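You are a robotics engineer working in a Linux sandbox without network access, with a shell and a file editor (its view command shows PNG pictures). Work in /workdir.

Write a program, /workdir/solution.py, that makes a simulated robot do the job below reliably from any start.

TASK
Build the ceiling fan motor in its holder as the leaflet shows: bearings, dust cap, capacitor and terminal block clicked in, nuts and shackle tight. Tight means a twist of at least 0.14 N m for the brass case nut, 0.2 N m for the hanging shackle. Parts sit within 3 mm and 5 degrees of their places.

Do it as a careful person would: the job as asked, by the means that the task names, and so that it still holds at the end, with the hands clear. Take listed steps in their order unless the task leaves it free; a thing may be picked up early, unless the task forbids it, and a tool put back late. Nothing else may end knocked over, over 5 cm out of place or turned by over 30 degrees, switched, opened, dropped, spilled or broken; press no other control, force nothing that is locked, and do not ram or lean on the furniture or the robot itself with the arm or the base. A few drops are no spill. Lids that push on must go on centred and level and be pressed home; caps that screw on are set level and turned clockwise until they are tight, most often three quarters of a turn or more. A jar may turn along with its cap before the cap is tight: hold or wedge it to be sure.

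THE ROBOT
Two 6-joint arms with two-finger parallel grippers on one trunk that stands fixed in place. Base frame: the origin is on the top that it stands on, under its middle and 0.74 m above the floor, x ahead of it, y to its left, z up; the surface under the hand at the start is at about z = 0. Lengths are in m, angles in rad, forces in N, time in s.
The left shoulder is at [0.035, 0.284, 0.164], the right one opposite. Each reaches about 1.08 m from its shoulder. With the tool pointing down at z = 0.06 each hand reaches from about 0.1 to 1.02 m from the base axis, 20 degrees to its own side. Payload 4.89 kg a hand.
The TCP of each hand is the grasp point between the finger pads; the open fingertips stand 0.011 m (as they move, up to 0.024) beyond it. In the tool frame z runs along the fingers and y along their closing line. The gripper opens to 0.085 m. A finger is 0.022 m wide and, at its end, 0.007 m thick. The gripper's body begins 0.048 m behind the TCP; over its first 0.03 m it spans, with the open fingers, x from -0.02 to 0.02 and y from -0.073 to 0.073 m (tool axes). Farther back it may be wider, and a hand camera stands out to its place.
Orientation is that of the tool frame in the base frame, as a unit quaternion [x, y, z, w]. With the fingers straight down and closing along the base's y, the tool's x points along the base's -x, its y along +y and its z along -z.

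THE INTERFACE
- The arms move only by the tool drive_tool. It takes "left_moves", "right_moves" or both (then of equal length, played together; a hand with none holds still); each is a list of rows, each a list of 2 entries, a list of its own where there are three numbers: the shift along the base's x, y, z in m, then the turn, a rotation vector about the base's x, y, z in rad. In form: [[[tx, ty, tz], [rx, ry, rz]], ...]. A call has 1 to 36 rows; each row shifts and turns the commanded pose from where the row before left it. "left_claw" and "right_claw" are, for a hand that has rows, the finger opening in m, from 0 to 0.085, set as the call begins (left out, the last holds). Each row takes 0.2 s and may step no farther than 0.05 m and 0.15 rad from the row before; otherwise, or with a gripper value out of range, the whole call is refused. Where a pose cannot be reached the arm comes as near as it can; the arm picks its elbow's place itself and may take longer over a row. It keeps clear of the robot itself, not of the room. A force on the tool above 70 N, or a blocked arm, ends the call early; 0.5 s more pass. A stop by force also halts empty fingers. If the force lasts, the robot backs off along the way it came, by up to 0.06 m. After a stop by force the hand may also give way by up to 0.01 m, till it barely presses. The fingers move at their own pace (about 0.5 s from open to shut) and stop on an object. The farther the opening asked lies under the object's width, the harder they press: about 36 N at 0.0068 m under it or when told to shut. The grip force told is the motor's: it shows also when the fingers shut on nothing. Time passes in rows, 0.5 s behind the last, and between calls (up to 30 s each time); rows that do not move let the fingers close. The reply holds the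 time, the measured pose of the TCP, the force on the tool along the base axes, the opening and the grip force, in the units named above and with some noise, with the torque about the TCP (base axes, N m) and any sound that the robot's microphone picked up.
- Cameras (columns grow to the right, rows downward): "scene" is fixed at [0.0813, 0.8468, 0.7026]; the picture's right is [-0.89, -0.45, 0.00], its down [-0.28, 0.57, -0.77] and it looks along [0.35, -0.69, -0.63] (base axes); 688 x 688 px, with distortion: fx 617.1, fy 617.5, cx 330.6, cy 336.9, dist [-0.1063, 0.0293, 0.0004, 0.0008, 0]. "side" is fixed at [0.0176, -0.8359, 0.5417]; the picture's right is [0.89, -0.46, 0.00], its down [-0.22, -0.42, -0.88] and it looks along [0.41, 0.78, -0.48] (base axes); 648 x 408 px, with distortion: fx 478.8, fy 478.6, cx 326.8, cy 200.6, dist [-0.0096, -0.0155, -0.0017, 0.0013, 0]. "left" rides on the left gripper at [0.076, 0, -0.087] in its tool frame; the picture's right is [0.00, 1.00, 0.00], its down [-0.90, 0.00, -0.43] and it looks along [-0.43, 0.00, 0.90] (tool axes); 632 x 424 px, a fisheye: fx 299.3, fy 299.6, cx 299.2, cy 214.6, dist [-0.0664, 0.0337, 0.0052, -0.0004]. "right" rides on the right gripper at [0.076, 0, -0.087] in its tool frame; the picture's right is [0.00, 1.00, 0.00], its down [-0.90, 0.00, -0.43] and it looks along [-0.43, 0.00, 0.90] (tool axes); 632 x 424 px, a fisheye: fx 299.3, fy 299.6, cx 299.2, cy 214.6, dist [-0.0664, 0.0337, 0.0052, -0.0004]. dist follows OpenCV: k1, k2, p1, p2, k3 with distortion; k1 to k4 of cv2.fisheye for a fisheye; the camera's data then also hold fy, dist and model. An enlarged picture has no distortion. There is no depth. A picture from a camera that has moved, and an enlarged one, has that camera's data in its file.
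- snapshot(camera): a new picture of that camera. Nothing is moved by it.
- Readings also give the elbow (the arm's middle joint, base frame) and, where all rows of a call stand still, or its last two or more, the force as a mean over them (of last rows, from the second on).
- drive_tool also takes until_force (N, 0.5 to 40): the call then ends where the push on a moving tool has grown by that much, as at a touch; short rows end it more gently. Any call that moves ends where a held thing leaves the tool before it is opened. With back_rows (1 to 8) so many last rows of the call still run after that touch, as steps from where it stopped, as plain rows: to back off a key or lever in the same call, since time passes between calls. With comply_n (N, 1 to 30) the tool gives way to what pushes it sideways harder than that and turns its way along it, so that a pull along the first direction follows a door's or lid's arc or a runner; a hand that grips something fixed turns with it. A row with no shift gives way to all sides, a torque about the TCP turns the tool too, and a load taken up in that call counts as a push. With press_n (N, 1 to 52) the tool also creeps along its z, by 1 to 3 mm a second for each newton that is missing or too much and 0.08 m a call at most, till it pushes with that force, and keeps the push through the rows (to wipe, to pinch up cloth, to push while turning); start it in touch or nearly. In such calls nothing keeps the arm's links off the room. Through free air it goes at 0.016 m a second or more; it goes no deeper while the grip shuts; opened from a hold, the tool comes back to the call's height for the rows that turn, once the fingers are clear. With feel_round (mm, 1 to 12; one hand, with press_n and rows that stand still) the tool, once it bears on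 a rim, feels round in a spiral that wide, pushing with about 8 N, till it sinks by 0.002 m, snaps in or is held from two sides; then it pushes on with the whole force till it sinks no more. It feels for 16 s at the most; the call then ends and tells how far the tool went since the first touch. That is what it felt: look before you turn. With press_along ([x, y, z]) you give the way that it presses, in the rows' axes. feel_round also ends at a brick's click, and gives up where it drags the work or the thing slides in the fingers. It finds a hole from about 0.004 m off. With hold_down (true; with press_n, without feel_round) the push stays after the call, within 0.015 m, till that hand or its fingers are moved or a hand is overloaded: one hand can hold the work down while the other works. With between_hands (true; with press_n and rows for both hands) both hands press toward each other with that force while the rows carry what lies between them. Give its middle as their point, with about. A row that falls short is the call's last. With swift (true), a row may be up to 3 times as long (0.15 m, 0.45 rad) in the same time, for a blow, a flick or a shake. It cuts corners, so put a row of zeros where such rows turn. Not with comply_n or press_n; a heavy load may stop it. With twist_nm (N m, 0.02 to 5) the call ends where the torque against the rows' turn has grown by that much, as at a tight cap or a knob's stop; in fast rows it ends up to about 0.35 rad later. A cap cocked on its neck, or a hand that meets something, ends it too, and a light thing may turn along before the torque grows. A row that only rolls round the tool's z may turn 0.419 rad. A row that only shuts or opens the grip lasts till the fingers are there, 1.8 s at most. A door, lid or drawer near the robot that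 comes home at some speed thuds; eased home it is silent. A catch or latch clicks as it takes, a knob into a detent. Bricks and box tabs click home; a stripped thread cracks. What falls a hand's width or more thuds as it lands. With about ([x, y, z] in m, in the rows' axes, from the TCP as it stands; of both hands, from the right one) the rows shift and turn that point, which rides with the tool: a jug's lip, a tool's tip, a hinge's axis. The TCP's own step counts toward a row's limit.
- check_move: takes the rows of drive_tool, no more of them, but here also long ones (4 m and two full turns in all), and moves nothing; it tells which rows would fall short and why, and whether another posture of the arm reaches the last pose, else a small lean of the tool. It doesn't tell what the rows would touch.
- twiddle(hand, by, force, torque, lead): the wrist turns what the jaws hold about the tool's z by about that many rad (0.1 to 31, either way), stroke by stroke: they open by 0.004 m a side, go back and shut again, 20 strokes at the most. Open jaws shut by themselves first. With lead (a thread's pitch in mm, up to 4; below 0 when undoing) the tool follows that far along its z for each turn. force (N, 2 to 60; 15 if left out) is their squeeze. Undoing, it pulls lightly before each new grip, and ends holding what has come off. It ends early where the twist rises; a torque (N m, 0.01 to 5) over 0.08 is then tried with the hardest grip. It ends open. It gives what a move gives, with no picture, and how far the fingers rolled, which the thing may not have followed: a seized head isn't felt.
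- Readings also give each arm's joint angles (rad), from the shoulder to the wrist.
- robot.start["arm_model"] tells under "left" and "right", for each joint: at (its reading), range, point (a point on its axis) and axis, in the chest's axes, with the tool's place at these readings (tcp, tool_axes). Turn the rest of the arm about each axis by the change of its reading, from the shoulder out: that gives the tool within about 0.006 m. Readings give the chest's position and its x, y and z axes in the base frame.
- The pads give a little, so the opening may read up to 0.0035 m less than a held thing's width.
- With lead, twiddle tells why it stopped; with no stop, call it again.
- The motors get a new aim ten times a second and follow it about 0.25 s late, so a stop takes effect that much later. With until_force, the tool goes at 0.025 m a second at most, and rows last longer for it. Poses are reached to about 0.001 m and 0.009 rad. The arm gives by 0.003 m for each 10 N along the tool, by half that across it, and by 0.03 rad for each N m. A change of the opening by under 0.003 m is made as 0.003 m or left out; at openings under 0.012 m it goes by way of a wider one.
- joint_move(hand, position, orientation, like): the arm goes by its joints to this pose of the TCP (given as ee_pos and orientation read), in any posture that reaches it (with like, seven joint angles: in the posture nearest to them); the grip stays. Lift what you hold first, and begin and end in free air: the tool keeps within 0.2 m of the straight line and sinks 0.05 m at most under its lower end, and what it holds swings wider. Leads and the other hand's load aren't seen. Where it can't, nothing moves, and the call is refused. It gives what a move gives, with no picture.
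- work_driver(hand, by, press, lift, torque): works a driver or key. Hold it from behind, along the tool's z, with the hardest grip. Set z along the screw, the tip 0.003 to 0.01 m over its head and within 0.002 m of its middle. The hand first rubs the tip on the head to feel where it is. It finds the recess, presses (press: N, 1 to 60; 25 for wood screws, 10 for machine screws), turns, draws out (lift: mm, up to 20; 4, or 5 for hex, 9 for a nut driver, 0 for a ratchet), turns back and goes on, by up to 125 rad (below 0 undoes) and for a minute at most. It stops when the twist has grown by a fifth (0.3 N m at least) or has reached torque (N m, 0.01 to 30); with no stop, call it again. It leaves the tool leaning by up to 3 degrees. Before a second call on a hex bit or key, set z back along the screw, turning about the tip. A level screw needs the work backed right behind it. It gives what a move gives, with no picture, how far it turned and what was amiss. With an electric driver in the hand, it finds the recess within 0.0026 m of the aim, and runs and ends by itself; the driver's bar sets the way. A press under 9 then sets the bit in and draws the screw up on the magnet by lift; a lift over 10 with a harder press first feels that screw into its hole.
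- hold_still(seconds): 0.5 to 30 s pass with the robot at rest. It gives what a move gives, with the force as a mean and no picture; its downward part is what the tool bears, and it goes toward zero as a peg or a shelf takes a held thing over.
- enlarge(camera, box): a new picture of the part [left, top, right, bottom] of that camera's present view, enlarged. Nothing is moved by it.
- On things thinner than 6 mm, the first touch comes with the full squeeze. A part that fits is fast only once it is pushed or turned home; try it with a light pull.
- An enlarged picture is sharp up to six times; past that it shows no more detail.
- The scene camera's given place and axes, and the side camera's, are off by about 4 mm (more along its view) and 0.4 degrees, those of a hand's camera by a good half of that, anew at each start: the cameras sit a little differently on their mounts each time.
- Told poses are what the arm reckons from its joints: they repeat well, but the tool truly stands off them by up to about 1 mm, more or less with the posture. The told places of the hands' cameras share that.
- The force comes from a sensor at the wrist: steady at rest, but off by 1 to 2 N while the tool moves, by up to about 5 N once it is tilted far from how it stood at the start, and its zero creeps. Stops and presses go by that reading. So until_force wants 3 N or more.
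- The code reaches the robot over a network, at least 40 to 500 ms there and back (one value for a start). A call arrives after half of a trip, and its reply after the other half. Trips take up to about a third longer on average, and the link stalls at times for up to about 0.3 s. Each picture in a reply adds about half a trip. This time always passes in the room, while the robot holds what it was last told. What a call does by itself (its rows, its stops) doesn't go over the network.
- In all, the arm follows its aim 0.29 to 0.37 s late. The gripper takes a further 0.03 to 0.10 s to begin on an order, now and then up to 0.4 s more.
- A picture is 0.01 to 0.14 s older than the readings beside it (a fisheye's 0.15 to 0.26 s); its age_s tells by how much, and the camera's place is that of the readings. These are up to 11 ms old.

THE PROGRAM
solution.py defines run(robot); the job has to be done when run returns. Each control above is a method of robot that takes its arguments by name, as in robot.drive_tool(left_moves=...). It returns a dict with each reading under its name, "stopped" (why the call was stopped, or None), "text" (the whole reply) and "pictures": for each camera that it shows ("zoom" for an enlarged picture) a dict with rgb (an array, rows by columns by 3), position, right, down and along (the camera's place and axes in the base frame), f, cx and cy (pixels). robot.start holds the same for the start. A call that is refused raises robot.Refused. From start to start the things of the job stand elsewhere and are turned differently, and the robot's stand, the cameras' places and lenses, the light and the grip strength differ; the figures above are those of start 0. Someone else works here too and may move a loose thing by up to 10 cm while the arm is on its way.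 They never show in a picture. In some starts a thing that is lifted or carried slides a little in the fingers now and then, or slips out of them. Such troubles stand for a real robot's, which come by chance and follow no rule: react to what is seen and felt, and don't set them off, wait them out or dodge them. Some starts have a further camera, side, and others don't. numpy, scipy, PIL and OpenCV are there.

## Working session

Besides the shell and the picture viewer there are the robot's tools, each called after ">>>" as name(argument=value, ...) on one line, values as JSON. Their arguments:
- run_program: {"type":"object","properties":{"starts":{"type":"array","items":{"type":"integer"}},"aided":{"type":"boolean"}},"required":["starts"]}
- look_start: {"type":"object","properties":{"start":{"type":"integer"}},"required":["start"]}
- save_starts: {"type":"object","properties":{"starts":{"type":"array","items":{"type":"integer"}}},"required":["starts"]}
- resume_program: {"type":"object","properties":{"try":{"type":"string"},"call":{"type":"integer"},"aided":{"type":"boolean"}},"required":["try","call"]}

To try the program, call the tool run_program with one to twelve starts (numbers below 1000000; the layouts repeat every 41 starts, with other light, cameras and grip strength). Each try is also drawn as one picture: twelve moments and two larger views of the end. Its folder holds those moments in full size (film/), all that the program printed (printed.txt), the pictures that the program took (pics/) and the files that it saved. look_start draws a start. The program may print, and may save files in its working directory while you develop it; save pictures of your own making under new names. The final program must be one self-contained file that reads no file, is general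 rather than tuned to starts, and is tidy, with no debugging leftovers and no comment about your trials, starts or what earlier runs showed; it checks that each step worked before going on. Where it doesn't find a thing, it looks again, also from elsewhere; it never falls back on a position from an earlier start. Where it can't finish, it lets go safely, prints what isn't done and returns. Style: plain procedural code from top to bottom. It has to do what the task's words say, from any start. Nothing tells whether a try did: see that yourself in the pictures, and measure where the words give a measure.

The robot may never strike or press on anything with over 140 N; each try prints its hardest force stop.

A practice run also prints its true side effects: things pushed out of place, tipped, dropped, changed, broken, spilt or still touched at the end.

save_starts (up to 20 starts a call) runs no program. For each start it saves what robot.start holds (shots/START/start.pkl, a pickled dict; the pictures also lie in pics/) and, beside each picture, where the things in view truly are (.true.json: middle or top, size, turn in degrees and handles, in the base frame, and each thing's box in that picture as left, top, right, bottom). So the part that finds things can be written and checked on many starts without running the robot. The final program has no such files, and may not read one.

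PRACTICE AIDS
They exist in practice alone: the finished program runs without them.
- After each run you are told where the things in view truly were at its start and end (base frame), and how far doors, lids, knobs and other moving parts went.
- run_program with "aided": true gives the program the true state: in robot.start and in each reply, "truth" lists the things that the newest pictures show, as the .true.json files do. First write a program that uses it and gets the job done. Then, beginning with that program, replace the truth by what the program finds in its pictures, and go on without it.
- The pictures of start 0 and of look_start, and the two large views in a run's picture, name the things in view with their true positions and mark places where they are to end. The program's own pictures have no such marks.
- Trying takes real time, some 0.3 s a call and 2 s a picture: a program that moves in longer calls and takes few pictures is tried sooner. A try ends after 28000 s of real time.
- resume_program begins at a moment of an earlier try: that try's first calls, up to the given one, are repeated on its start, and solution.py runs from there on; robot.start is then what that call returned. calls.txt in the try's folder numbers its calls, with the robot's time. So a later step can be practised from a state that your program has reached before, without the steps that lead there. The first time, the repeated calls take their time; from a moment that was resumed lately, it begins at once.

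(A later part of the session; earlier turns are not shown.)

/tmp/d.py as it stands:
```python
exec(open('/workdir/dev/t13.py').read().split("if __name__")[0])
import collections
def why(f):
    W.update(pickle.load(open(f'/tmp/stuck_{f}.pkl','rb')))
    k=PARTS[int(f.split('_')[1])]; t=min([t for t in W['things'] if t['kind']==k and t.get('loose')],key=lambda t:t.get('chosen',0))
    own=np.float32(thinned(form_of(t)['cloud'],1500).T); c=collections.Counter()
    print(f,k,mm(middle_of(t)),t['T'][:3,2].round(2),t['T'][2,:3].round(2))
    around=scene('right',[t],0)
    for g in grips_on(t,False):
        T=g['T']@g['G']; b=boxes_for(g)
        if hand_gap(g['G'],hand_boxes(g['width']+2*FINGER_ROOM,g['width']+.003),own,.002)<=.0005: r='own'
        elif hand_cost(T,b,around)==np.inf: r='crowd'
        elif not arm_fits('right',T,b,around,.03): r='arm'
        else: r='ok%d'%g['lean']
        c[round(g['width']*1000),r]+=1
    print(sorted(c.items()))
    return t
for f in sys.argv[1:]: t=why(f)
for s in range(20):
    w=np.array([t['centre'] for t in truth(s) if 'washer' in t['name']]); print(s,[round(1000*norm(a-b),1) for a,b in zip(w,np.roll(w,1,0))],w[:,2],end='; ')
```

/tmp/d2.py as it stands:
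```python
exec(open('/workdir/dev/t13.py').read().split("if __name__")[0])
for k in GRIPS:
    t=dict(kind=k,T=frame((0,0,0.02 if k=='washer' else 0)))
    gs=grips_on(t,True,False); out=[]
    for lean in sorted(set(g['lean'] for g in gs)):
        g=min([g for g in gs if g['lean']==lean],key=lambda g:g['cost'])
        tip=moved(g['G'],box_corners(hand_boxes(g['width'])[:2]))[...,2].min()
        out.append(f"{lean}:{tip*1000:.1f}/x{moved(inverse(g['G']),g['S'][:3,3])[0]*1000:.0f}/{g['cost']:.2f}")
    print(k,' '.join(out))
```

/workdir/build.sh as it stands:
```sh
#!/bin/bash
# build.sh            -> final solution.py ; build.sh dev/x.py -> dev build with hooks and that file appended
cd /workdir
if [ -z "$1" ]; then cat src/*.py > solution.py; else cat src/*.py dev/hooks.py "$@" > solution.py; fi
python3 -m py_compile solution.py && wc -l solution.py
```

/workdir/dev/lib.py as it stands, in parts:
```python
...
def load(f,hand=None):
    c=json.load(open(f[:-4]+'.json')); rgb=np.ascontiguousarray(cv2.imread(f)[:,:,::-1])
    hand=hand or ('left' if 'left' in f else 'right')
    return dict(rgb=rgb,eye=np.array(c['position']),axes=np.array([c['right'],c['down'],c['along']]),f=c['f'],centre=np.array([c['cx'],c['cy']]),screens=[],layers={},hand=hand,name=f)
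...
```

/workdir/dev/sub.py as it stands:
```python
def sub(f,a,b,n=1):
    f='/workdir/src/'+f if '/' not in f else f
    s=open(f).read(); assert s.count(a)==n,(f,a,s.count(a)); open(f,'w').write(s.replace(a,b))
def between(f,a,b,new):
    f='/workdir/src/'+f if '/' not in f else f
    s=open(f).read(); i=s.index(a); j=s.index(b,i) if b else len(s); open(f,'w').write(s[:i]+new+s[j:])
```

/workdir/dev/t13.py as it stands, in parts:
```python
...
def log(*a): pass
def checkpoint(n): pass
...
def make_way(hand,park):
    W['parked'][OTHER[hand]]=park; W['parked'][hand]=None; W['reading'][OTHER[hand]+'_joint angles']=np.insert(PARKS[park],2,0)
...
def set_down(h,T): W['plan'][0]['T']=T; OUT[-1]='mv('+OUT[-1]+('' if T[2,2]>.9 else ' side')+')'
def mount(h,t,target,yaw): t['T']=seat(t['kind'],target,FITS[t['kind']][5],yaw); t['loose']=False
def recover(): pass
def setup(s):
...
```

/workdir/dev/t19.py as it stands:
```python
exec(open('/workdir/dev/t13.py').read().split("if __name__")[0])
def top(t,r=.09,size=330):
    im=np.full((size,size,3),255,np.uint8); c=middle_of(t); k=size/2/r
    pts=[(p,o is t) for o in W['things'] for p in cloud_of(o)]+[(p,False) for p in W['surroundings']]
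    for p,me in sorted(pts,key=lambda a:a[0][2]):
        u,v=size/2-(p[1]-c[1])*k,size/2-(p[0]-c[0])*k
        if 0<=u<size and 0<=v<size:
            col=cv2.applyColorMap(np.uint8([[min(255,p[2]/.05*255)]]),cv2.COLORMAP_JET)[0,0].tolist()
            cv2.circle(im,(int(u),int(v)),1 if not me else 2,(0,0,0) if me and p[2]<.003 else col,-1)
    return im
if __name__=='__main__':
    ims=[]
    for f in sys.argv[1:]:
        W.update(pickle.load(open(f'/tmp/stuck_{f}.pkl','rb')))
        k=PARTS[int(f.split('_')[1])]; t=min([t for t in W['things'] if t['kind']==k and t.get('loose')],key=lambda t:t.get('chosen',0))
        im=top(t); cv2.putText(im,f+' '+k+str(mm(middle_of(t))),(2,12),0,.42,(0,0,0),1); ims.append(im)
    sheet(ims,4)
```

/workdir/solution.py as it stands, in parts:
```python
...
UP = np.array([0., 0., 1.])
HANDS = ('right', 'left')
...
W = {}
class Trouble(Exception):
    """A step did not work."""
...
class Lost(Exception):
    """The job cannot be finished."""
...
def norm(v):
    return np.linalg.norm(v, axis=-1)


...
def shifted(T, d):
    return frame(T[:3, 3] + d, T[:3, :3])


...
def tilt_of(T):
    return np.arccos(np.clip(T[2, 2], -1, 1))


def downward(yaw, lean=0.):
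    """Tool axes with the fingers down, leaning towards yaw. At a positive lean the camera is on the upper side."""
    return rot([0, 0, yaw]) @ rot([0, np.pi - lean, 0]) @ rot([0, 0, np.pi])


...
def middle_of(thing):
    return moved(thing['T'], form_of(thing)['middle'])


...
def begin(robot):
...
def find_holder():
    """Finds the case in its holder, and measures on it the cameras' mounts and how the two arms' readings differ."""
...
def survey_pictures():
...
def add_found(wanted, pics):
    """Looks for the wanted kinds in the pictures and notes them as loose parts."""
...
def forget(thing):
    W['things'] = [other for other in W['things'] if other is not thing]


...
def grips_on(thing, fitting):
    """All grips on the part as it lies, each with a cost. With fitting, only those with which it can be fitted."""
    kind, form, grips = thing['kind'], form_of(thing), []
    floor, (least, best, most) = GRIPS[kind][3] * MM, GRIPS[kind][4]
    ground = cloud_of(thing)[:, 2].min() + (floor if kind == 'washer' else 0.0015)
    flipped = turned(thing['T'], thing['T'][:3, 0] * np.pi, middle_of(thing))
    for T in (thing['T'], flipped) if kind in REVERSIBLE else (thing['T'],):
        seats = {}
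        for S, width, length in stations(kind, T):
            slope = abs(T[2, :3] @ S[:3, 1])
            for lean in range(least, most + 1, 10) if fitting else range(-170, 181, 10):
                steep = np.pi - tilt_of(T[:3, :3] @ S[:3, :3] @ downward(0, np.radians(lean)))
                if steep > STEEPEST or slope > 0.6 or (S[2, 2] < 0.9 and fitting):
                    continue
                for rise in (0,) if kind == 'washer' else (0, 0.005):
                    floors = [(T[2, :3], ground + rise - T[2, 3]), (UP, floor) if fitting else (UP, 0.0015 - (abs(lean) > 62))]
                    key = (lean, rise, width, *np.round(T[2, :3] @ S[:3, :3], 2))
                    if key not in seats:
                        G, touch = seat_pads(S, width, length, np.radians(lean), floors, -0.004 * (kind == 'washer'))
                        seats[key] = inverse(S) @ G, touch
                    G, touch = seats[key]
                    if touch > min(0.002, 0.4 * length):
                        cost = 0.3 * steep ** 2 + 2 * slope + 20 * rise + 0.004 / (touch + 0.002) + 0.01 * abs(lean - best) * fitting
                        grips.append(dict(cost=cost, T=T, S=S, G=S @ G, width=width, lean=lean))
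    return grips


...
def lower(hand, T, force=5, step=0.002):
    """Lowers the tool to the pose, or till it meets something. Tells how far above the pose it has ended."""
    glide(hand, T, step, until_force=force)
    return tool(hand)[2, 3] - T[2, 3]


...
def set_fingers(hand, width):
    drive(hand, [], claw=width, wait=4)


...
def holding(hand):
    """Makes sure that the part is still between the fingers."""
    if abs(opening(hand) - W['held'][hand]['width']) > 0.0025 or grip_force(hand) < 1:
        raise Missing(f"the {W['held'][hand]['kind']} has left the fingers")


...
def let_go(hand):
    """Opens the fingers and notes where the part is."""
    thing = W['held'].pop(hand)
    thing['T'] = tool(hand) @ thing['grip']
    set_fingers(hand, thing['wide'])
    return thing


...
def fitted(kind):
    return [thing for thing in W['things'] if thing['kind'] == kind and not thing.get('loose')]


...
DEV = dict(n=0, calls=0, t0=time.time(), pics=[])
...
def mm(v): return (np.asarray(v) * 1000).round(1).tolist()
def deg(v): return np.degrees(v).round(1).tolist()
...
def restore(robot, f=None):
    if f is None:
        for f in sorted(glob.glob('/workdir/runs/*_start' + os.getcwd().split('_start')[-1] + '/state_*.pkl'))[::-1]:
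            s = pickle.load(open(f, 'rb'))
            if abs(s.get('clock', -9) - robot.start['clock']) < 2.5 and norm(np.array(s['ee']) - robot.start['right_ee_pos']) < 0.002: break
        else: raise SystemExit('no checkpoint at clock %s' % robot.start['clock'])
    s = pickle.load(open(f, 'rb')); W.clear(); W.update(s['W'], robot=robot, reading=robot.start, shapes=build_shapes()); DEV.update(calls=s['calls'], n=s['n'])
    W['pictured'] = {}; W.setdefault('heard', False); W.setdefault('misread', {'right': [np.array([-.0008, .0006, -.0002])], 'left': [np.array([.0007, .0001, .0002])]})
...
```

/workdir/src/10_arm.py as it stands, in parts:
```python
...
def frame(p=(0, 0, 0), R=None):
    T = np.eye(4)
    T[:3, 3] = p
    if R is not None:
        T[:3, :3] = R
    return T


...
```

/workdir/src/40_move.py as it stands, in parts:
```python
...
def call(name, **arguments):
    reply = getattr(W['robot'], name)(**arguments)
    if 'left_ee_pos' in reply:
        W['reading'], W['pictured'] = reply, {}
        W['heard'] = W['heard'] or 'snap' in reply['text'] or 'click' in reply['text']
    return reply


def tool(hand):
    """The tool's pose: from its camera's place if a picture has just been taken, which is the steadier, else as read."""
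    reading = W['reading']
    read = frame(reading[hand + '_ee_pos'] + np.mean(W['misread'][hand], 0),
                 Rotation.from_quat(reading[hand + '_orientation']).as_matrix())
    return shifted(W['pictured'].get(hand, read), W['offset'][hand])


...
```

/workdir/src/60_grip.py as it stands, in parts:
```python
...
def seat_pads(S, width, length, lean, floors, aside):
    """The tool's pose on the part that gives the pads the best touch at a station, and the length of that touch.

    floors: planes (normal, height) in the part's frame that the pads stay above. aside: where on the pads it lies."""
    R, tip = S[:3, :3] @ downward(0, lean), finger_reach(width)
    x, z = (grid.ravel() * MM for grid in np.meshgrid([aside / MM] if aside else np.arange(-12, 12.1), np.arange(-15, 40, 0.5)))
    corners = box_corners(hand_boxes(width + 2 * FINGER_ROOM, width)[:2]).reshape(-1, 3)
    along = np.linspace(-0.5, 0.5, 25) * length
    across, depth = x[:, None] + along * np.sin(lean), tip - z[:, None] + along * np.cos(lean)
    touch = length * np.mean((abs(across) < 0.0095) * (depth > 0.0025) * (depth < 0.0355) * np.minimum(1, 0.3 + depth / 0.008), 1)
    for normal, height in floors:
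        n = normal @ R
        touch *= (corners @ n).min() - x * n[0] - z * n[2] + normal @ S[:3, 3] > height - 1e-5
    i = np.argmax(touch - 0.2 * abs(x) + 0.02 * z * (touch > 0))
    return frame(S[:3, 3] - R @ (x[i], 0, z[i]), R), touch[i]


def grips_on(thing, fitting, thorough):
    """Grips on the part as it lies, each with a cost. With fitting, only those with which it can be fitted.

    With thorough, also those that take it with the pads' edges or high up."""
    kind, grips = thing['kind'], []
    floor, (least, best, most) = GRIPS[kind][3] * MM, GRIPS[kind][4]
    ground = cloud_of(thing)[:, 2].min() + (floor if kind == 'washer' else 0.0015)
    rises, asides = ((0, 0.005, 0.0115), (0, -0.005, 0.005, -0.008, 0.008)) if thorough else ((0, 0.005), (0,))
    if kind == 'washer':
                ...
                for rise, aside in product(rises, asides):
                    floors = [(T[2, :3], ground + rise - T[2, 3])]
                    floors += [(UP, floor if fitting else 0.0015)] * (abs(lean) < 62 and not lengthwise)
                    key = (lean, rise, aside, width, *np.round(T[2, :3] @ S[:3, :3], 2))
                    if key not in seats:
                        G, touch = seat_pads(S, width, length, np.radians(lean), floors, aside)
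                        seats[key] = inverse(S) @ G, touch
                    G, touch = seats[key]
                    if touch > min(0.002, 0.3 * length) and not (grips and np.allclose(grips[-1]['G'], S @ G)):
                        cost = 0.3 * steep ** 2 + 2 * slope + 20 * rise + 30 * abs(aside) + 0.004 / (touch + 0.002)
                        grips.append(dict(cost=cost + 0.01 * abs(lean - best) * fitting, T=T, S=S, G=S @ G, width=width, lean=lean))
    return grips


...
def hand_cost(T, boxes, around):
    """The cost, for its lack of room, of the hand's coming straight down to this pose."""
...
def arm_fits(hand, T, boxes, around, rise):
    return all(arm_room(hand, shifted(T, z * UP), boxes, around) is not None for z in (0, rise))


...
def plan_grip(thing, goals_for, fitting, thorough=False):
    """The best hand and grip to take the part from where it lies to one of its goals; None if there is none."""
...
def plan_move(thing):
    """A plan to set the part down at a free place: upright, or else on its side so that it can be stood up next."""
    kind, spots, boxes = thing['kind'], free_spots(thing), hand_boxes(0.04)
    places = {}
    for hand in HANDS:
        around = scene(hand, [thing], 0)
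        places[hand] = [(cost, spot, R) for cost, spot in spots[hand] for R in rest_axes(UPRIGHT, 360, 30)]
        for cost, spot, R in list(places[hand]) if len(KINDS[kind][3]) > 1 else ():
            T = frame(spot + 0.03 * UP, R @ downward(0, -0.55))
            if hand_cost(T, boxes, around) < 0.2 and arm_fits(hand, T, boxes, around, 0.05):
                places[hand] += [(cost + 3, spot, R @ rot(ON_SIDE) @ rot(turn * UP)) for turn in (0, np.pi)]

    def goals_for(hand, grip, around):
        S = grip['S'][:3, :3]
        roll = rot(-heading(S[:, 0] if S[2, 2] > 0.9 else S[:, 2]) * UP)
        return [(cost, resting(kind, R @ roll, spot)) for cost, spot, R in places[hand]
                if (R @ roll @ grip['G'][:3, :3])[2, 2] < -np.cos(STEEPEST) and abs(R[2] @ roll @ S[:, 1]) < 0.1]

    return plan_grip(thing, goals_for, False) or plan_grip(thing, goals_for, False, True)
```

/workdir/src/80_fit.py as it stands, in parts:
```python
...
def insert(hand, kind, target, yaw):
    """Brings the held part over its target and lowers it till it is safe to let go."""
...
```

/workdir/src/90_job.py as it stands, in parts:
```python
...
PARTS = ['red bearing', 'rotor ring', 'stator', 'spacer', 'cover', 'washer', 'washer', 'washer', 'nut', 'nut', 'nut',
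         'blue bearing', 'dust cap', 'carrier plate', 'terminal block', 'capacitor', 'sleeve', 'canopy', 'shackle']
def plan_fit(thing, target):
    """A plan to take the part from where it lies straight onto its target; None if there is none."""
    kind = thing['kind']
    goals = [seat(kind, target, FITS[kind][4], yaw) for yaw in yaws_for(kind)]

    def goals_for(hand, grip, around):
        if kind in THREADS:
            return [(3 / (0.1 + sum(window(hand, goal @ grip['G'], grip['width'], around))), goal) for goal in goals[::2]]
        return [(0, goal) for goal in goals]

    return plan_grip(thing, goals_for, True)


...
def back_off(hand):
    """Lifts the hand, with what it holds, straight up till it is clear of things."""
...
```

```bash
cd /workdir; cat > /tmp/ed.py <<'EOF'
import sys; sys.path.insert(0,'/workdir/dev')
from sub import *
between('60_grip.py', "    touch = length * np.mean((abs(across)", 'def grips_on(', '''    touching = (abs(across) < 0.0095) * (depth > 0.0025) * (depth < 0.0355)
    for normal, height in floors:
        n = normal @ R
        touching *= ((corners @ n).min() - x * n[0] - z * n[2] + normal @ S[:3, 3] > height - 1e-5)[:, None]
    firm = length * np.mean(touching * np.minimum(1, 0.3 + depth / 0.008), 1)
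    i = np.argmax((firm - 0.2 * abs(x) + 0.02 * z + 1) * (firm > 0))
    return frame(S[:3, 3] - R @ (x[i], 0, z[i]), R), length * touching[i].mean()


''')
sub('60_grip.py', "touch > min(0.002, 0.3 * length)", "touch > min(0.002, 0.4 * length)")
sub('90_job.py', "    return plan_grip(thing, goals_for, True)", "    return plan_grip(thing, goals_for, True)")
EOF
python3 /tmp/ed.py; python3 /tmp/d2.py | egrep "red|blue|term|canopy|wash"; rm /tmp/stuck*;  (python3 dev/t13.py 0 1 2 3 4 5 6 > /tmp/a.txt 2>&1 & python3 dev/t13.py 7 8 9 10 11 12 > /tmp/b.txt 2>&1; wait); cat /tmp/a.txt /tmp/b.txt | cut -c1-600
```

```text
red bearing 0:5.1/x0/1.01
washer -10:-4.3/x-4/1.45 0:-4.3/x-4/1.12 10:-4.4/x-4/1.23 20:-4.5/x-4/1.42
blue bearing 20:5.0/x-10/1.02 30:5.4/x-11/1.04 40:5.0/x-11/0.93 50:5.1/x-11/1.19 60:5.1/x-12/1.39
terminal block -40:6.1/x11/1.48 -30:6.1/x11/1.31 -20:6.1/x10/1.17 0:6.2/x0/0.84 20:6.1/x-10/1.17 30:6.1/x-11/1.31 40:6.1/x-11/1.48
canopy 0:57.9/x0/0.71 10:57.5/x-0/0.69 20:57.6/x-8/0.57 30:57.8/x-8/0.54 40:57.6/x-9/0.70 50:57.5/x-9/0.89
0 15s mv(red :r0/-20/1.5) wash:r0/0/2.9 mv(nut:r0/60/1.6) nut:r0/0/2.8 mv(nut:r0/-30/1.4) mv(nut:r0/60/1.3) mv(term:r0/0/1.5) term:r0/30/2.6 mv(shac:r0/60/1.3)
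1 19s mv(red :r0/20/1.4) mv(spac:r0/90/3.9 side) wash:r0/0/2.9 mv(nut:r0/60/1.1) nut:r0/0/2.8 mv(nut:r0/90/4.0 side) mv(nut:r0/60/1.1) mv(nut:r0/0/3.9 side) mv(nut:r0/60/1.1) mv(shac:r0/0/4.5 side) mv(shac:r0/60/1.4) 8s
2 17s spac:r0/-60/2.7 wash:r0/0/2.9 mv(nut:r0/10/4.1 side) mv(nut:r0/-40/1.2) nut:r0/0/2.8 mv(nut:r0/50/1.2) mv(nut:r0/-90/3.9 side) mv(nut:r0/60/1.1) term:r0/-30/2.7 mv(shac:r0/10/6.5 side) mv(shac:r0/60/1.0)
3 17s wash:r0/0/3.0 !ave no room at the nut mv(nut:r0/60/1.0) nut:r0/0/2.9 mv(nut:r0/60/1.1) !ave no room at the nut !ave no room at the nut !ave no room at the nut term:r0/30/4.3 mv(shac:r0/60/0.9)
4 17s ! no room at the washer wash:r0/0/2.9 ! no room at the washer ! no room at the washer ! no room at the washer mv(nut:r0/60/1.1) nut:r0/0/2.9 mv(nut:r0/60/1.2) mv(nut:r0/60/1.1) mv(capa:l0/110/3.9 side) mv(shac:r1/100/3.9 side) mv(shac:r1/60/0.9)
5 37s wash:r0/0/3.2 wash:r0/-10/3.4 mv(nut:r0/90/3.9 side) mv(nut:r0/60/1.1) nut:r0/0/3.1 mv(nut:r0/-40/1.4) mv(nut:r0/120/4.1 side) mv(nut:r0/90/3.9 side) mv(nut:r0/90/3.9 side) mv(nut:r0/90/3.9 side) mv(nut:r0/90/3.9 side) mv(nut:r0/90/3.9 side) !nut cannot be stood up mv(nut:r0/90/3.9 side) mv(nut:r0/90/3.9 side) mv(nut:r0/90/3.9 side) mv(nut:r0/90/3.9 side) mv(nut:r0/90/3.9 side) mv(nut:r0/90/3.9 side) !nut cannot be stood up mv(nut:r0/90/3.9 side) mv(nut:r0/90/3.9 side) mv(nut:r0/90/3.9 side) mv(nut:r0/90/3.9 side) mv(nut:r0/90/3.9 side) mv(nut:r0/90/3.9 side) !nut cannot be stood up 23s 
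6 14s red :l1/0/3.4 mv(nut:r0/60/1.5) nut:r0/0/3.1 mv(nut:r0/-30/1.4) mv(nut:r0/-40/1.3) term:r0/30/2.7 mv(capa:r1/60/2.6) mv(shac:r0/50/1.1)
7 18s mv(spac:r0/-30/2.6) wash:r0/0/3.4 wash:r0/0/2.8 wash:r0/0/2.6 nut:r0/0/2.8 mv(nut:r0/-20/4.2 side) mv(nut:r0/60/1.1) mv(nut:r0/-120/4.6 side) mv(nut:r0/60/1.1) term:r0/30/2.7 mv(shac:r0/90/3.9 side) mv(shac:r0/60/1.0)
8 21s mv(nut:r0/-50/2.1) nut:r0/0/3.1 mv(nut:r0/90/3.9 side) mv(nut:r0/60/1.1) mv(nut:r0/90/4.1 side) mv(nut:r0/60/1.3) mv(slee:r0/40/1.2) term:r0/30/2.6 mv(capa:l0/90/4.2 side) mv(shac:r0/60/1.1)
9 26s mv(red :l0/-20/1.6) mv(spac:r0/20/1.1) mv(nut:r0/60/1.5) ! no room at the washer wash:r0/0/4.5 wash:r0/0/3.3 ! no room at the washer ! no room at the washer ! no room at the washer nut:r0/0/2.6 mv(nut:r0/60/1.1) mv(nut:r0/120/4.1 side) mv(nut:r0/60/1.0) term:l0/30/2.6 mv(capa:l0/60/1.9) slee:l0/50/3.9 mv(shac:r0/-60/1.6) 10s
10 22s mv(spac:r0/0/1.0) wash:r0/0/2.8 mv(nut:r0/110/5.4 side) mv(nut:r0/60/1.1) nut:r0/0/2.8 mv(nut:r0/0/4.0 side) mv(nut:r0/60/1.1) mv(nut:l1/50/3.0) term:r0/-30/2.6 mv(capa:l0/100/4.3 side) capa:l0/-30/2.6 mv(shac:r0/90/3.8 side) mv(shac:r0/60/0.9) 7s
11 23s wash:r0/0/2.9 mv(nut:r0/30/5.1 side) mv(nut:r0/60/1.0) nut:r0/0/2.8 mv(nut:r0/90/3.9 side) mv(nut:r0/60/1.1) !ave no room at the nut !ave no room at the nut !ave no room at the nut mv(blue:r0/0/1.2) term:r0/30/2.8 mv(capa:l0/-90/4.3 side) mv(shac:r0/100/4.3 side) mv(shac:r0/60/1.3) 8s
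12 21s mv(red :r0/-30/1.6) wash:r0/0/3.7 mv(nut:r0/90/3.9 side) mv(nut:r0/50/1.1) nut:r0/0/2.9 mv(nut:r0/-30/5.1 side) mv(nut:r0/-40/1.2) mv(nut:r0/90/3.9 side) mv(nut:r0/50/1.1) term:r0/30/2.7 mv(capa:l0/100/4.3 side) capa:l0/-50/2.6 mv(shac:r0/60/1.6)
```

```bash
cd /workdir; sed -i 's/grips_on(t,False)/grips_on(t,False,TH)/; s/^for s in range(20):/for s in range(0):/; s/^import collections/import collections; TH=int(os.environ.get("TH",0))/' /tmp/d.py; ls /tmp/stuck*; python3 /tmp/d.py 5_10; TH=1 python3 /tmp/d.py 11_10; python3 dev/t19.py 5_10 11_10 3_10 9_7
```

```text
/tmp/stuck_11_10.pkl
/tmp/stuck_3_10.pkl
/tmp/stuck_3_8.pkl
/tmp/stuck_4_5.pkl
/tmp/stuck_4_7.pkl
/tmp/stuck_5_10.pkl
/tmp/stuck_9_5.pkl
/tmp/stuck_9_7.pkl
5_10 nut [200.0, -80.0, 9.8] [-0.87 -0.5   0.  ] [-1.  0.  0.]
[((20, 'arm'), 10), ((20, 'crowd'), 5), ((20, 'ok-100'), 2), ((20, 'ok-110'), 1), ((20, 'ok-70'), 1), ((20, 'ok-80'), 2), ((20, 'ok-90'), 3), ((20, 'ok100'), 2), ((20, 'ok110'), 1), ((20, 'ok120'), 1), ((20, 'ok130'), 1), ((20, 'ok70'), 1), ((20, 'ok80'), 2), ((20, 'ok90'), 4), ((28, 'crowd'), 25), ((28, 'ok-10'), 4), ((28, 'ok-20'), 3), ((28, 'ok-30'), 2), ((28, 'ok-40'), 1), ((28, 'ok0'), 4), ((28, 'ok10'), 4), ((28, 'ok20'), 4), ((28, 'ok30'), 4), ((28, 'ok40'), 1)]
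11_10 nut [356.2, -334.0, 9.8] [1.   0.09 0.01] [-1.    0.    0.01]
[((20, 'arm'), 2), ((20, 'crowd'), 130), ((28, 'crowd'), 164)]
```

View /workdir/dev/m.png

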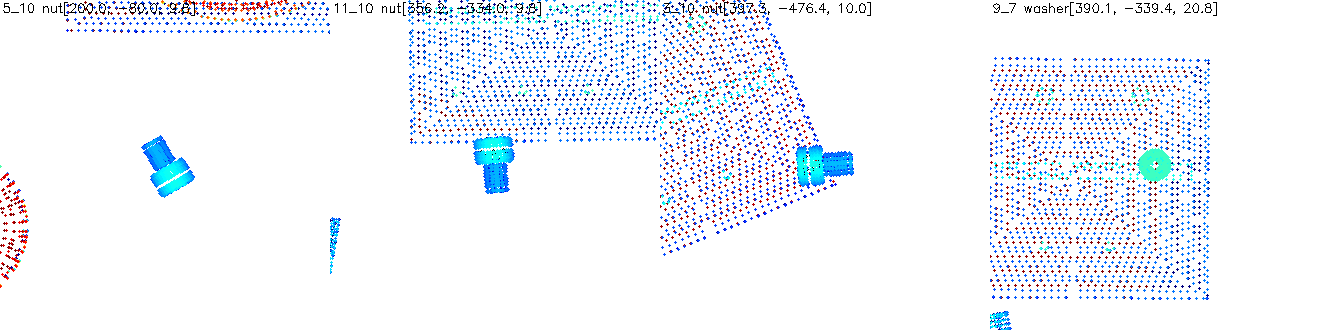

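```bash
cd /workdir; cat > /tmp/ed.py <<'EOF'
import sys; sys.path.insert(0,'/workdir/dev')
from sub import *
between('60_grip.py', "            T = frame(spot + 0.03 * UP, R @ downward(0, -0.55))", "                places[hand] += [", '''            T = frame(spot + R @ (0.025, 0, 0.025), R @ downward(0, -0.6))
            if hand_cost(T, boxes, around) < 0.2 and arm_fits(hand, T, boxes, around, 0.05) and norm(spot - middle_of(thing)) > 0.02:
''')
sub('40_move.py', "    reply = getattr(W['robot'], name)(**arguments)\n", """    try:
        reply = getattr(W['robot'], name)(**arguments)
    except W['robot'].Refused as refusal:
        raise Trouble(f'{name} was refused: {refusal}')
""")
between('90_job.py', 'def recover():', None, '''def put_back(hand):
    """Sets what the hand holds down where it came from, or else lets it go on whatever is below."""
    thing = W['held'][hand]
    try:
        set_down(hand, thing['T'])
    except Missing:
        raise
    except Trouble:
        lower(hand, shifted(tool(hand), -0.25 * UP), 5, 0.004)
        let_go(hand)
        back_off(hand)


def recover():
    """After a step that went wrong: frees the hands, and puts back what they still hold."""
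    for hand in HANDS:
        thing = W['held'].get(hand)
        try:
            if thing:
                holding(hand)
            back_off(hand)
            if thing:
                put_back(hand)
        except Missing:
            W['last_seen'] = tool(hand)[:3, 3]
            W['held'].pop(hand)
            forget(thing)
            set_fingers(hand, thing['wide'])
            back_off(hand)


def persist(tries, step, *arguments):
    """Does a step, and does it anew if it goes wrong."""
    for _ in range(tries):
        try:
            return step(*arguments)
        except Trouble as trouble:
            reason = str(trouble)
            log('TROUBLE', trouble)
            recover()
            checkpoint('recovered')
    raise Lost(reason)


def survey():
    find_holder()
    add_found(PARTS, survey_pictures())


def unfitted():
    return [kind for index, kind in enumerate(PARTS) if len(fitted(kind)) <= PARTS[:index].count(kind)]


def withdraw():
    for hand in HANDS:
        make_way(hand, 0)


def run(robot):
    begin(robot)
    try:
        persist(3, survey)
        for kind in PARTS:
            persist(6, fit_part, kind)
    except (Lost, Trouble) as reason:
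        print(f"Stopped, because {reason}. Not fitted: {', '.join(unfitted())}.")
    else:
        print('The motor is built.')
    try:
        persist(2, withdraw)
    except (Lost, Trouble) as reason:
        print(f'The hands are not parked, because {reason}.')
''')
EOF
python3 /tmp/ed.py
cat > dev/go.py <<'EOF'
def true_near(p):
    c = [(norm(np.array(t.get('middle', t.get('centre', (9, 9, 9)))) - p), t) for t in DEV.get('truths', []) if KINDNAME.get(t['name'], '') ]
    return c
KINDNAME = {'bright rotor ring': 'rotor ring', 'rewound stator': 'stator', 'brass spacer': 'spacer', 'small copper-brown cover': 'cover', 'case washer': 'washer', 'blue carrier plate': 'carrier plate', 'black rubber sleeve': 'sleeve', 'copper-brown canopy': 'canopy', 'red-sealed bearing': 'red bearing', 'brass case nut': 'nut', 'blue-sealed bearing': 'blue bearing', 'steel dust cap': 'dust cap', 'white can capacitor': 'capacitor', 'terminal block': 'terminal block', 'hanging shackle': 'shackle'}
def true_off(thing):
    c = [np.array(t.get('middle', t.get('centre'))) - middle_of(thing) for t in DEV['last'].get('truth', DEV.get('truths', [])) if KINDNAME.get(t['name']) == thing['kind']]
    return 'true-est ' + str(mm(min(c, key=norm))) if c else ''
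_call2 = call
def call(name, **a):
    r = _call2(name, **a)
    if r.get('truth'): DEV['truths'] = r['truth']
    return r
_inspect, _sight = inspect, sight
def inspect(thing):
    k, m = thing['kind'], middle_of(thing); ok = _inspect(thing)
    log('inspect', k, '->', thing['kind'] if ok else 'NOT THERE', f"p{DEV['n'] - 1:03d}", round(thing['score'], 2), mm(middle_of(thing)), 'moved', round(1000 * norm(middle_of(thing) - m), 1), 'tilt', deg(tilt_of(thing['T'])), true_off(thing))
    return ok
def sight(hand, poses, thing, rises=(0,)):
    s = _sight(hand, poses, thing, rises)
    if true_off(thing): log('   ', true_off(thing))
    return s
def guarded(step):
    def f(*a):
        try: return step(*a)
        except (Trouble, Lost): raise
        except Exception:
            log('BUG', traceback.format_exc()); raise Trouble('bug')
    return f
def run(robot):
    try:
        if robot.start['clock'] > 5: restore(robot)
        else:
            begin(robot); persist(3, guarded(survey))
            log('things', [(t['kind'], round(t.get('score', 0), 2), mm(middle_of(t))) for t in W['things']])
            log('survey lacks', [k for i, k in enumerate(PARTS) if sum(t['kind'] == k for t in W['things']) <= PARTS[:i].count(k)])
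            checkpoint('survey')
        DEV['lenient'] = LENIENT
        for kind in unfitted():
            try:
                persist(4, guarded(fit_part), kind); checkpoint(kind.split()[0])
            except (Lost, Trouble) as e:
                log('GAVE UP', kind, e)
                if kind in ('stator', 'cover', 'carrier plate', 'canopy'): break
        log('unfitted', unfitted())
        persist(2, withdraw); log('END')
    except Exception:
        log('FATAL', traceback.format_exc())
LENIENT = True
EOF
python3 - <<'EOF'
import re
s=open('/workdir/dev/go.py').read()
s=s[s.index('KINDNAME = {'):]
open('/workdir/dev/go.py','w').write(s)
EOF
./build.sh dev/go.py; python3 dev/t13.py 5 | cut -c1-500; python3 -m pyflakes solution.py 2>/dev/null | head; python3 -c "
import json,glob
print(json.load(open(glob.glob('/workdir/shots/1/pics/*.true.json')[0]))['things'][0])"; grep -n "truth" runs/0[23]*_start0/log.txt | head -3; df -h /workdir | tail -1
```

```text
2171 solution.py
5 16s wash:r0/0/3.2 wash:r0/-10/3.4 mv(nut:r0/90/3.9 side) mv(nut:r0/60/1.1) nut:r0/0/3.1 mv(nut:r0/-40/1.4) mv(nut:r0/120/4.3 side) mv(nut:r0/60/1.1) mv(shac:r0/90/3.9 side) mv(shac:r0/60/1.0)
{'name': 'bright rotor ring', 'centre': [0.311, 0.355, 0.01], 'size': [0.12, 0.12, 0.02], 'yaw': 80.0, 'tilt': 0, 'foot_top_z': [0.0, 0.02], 'box': [116, 171, 167, 196]}
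/dev/vda        252G  2.4G   79G   3% /
```

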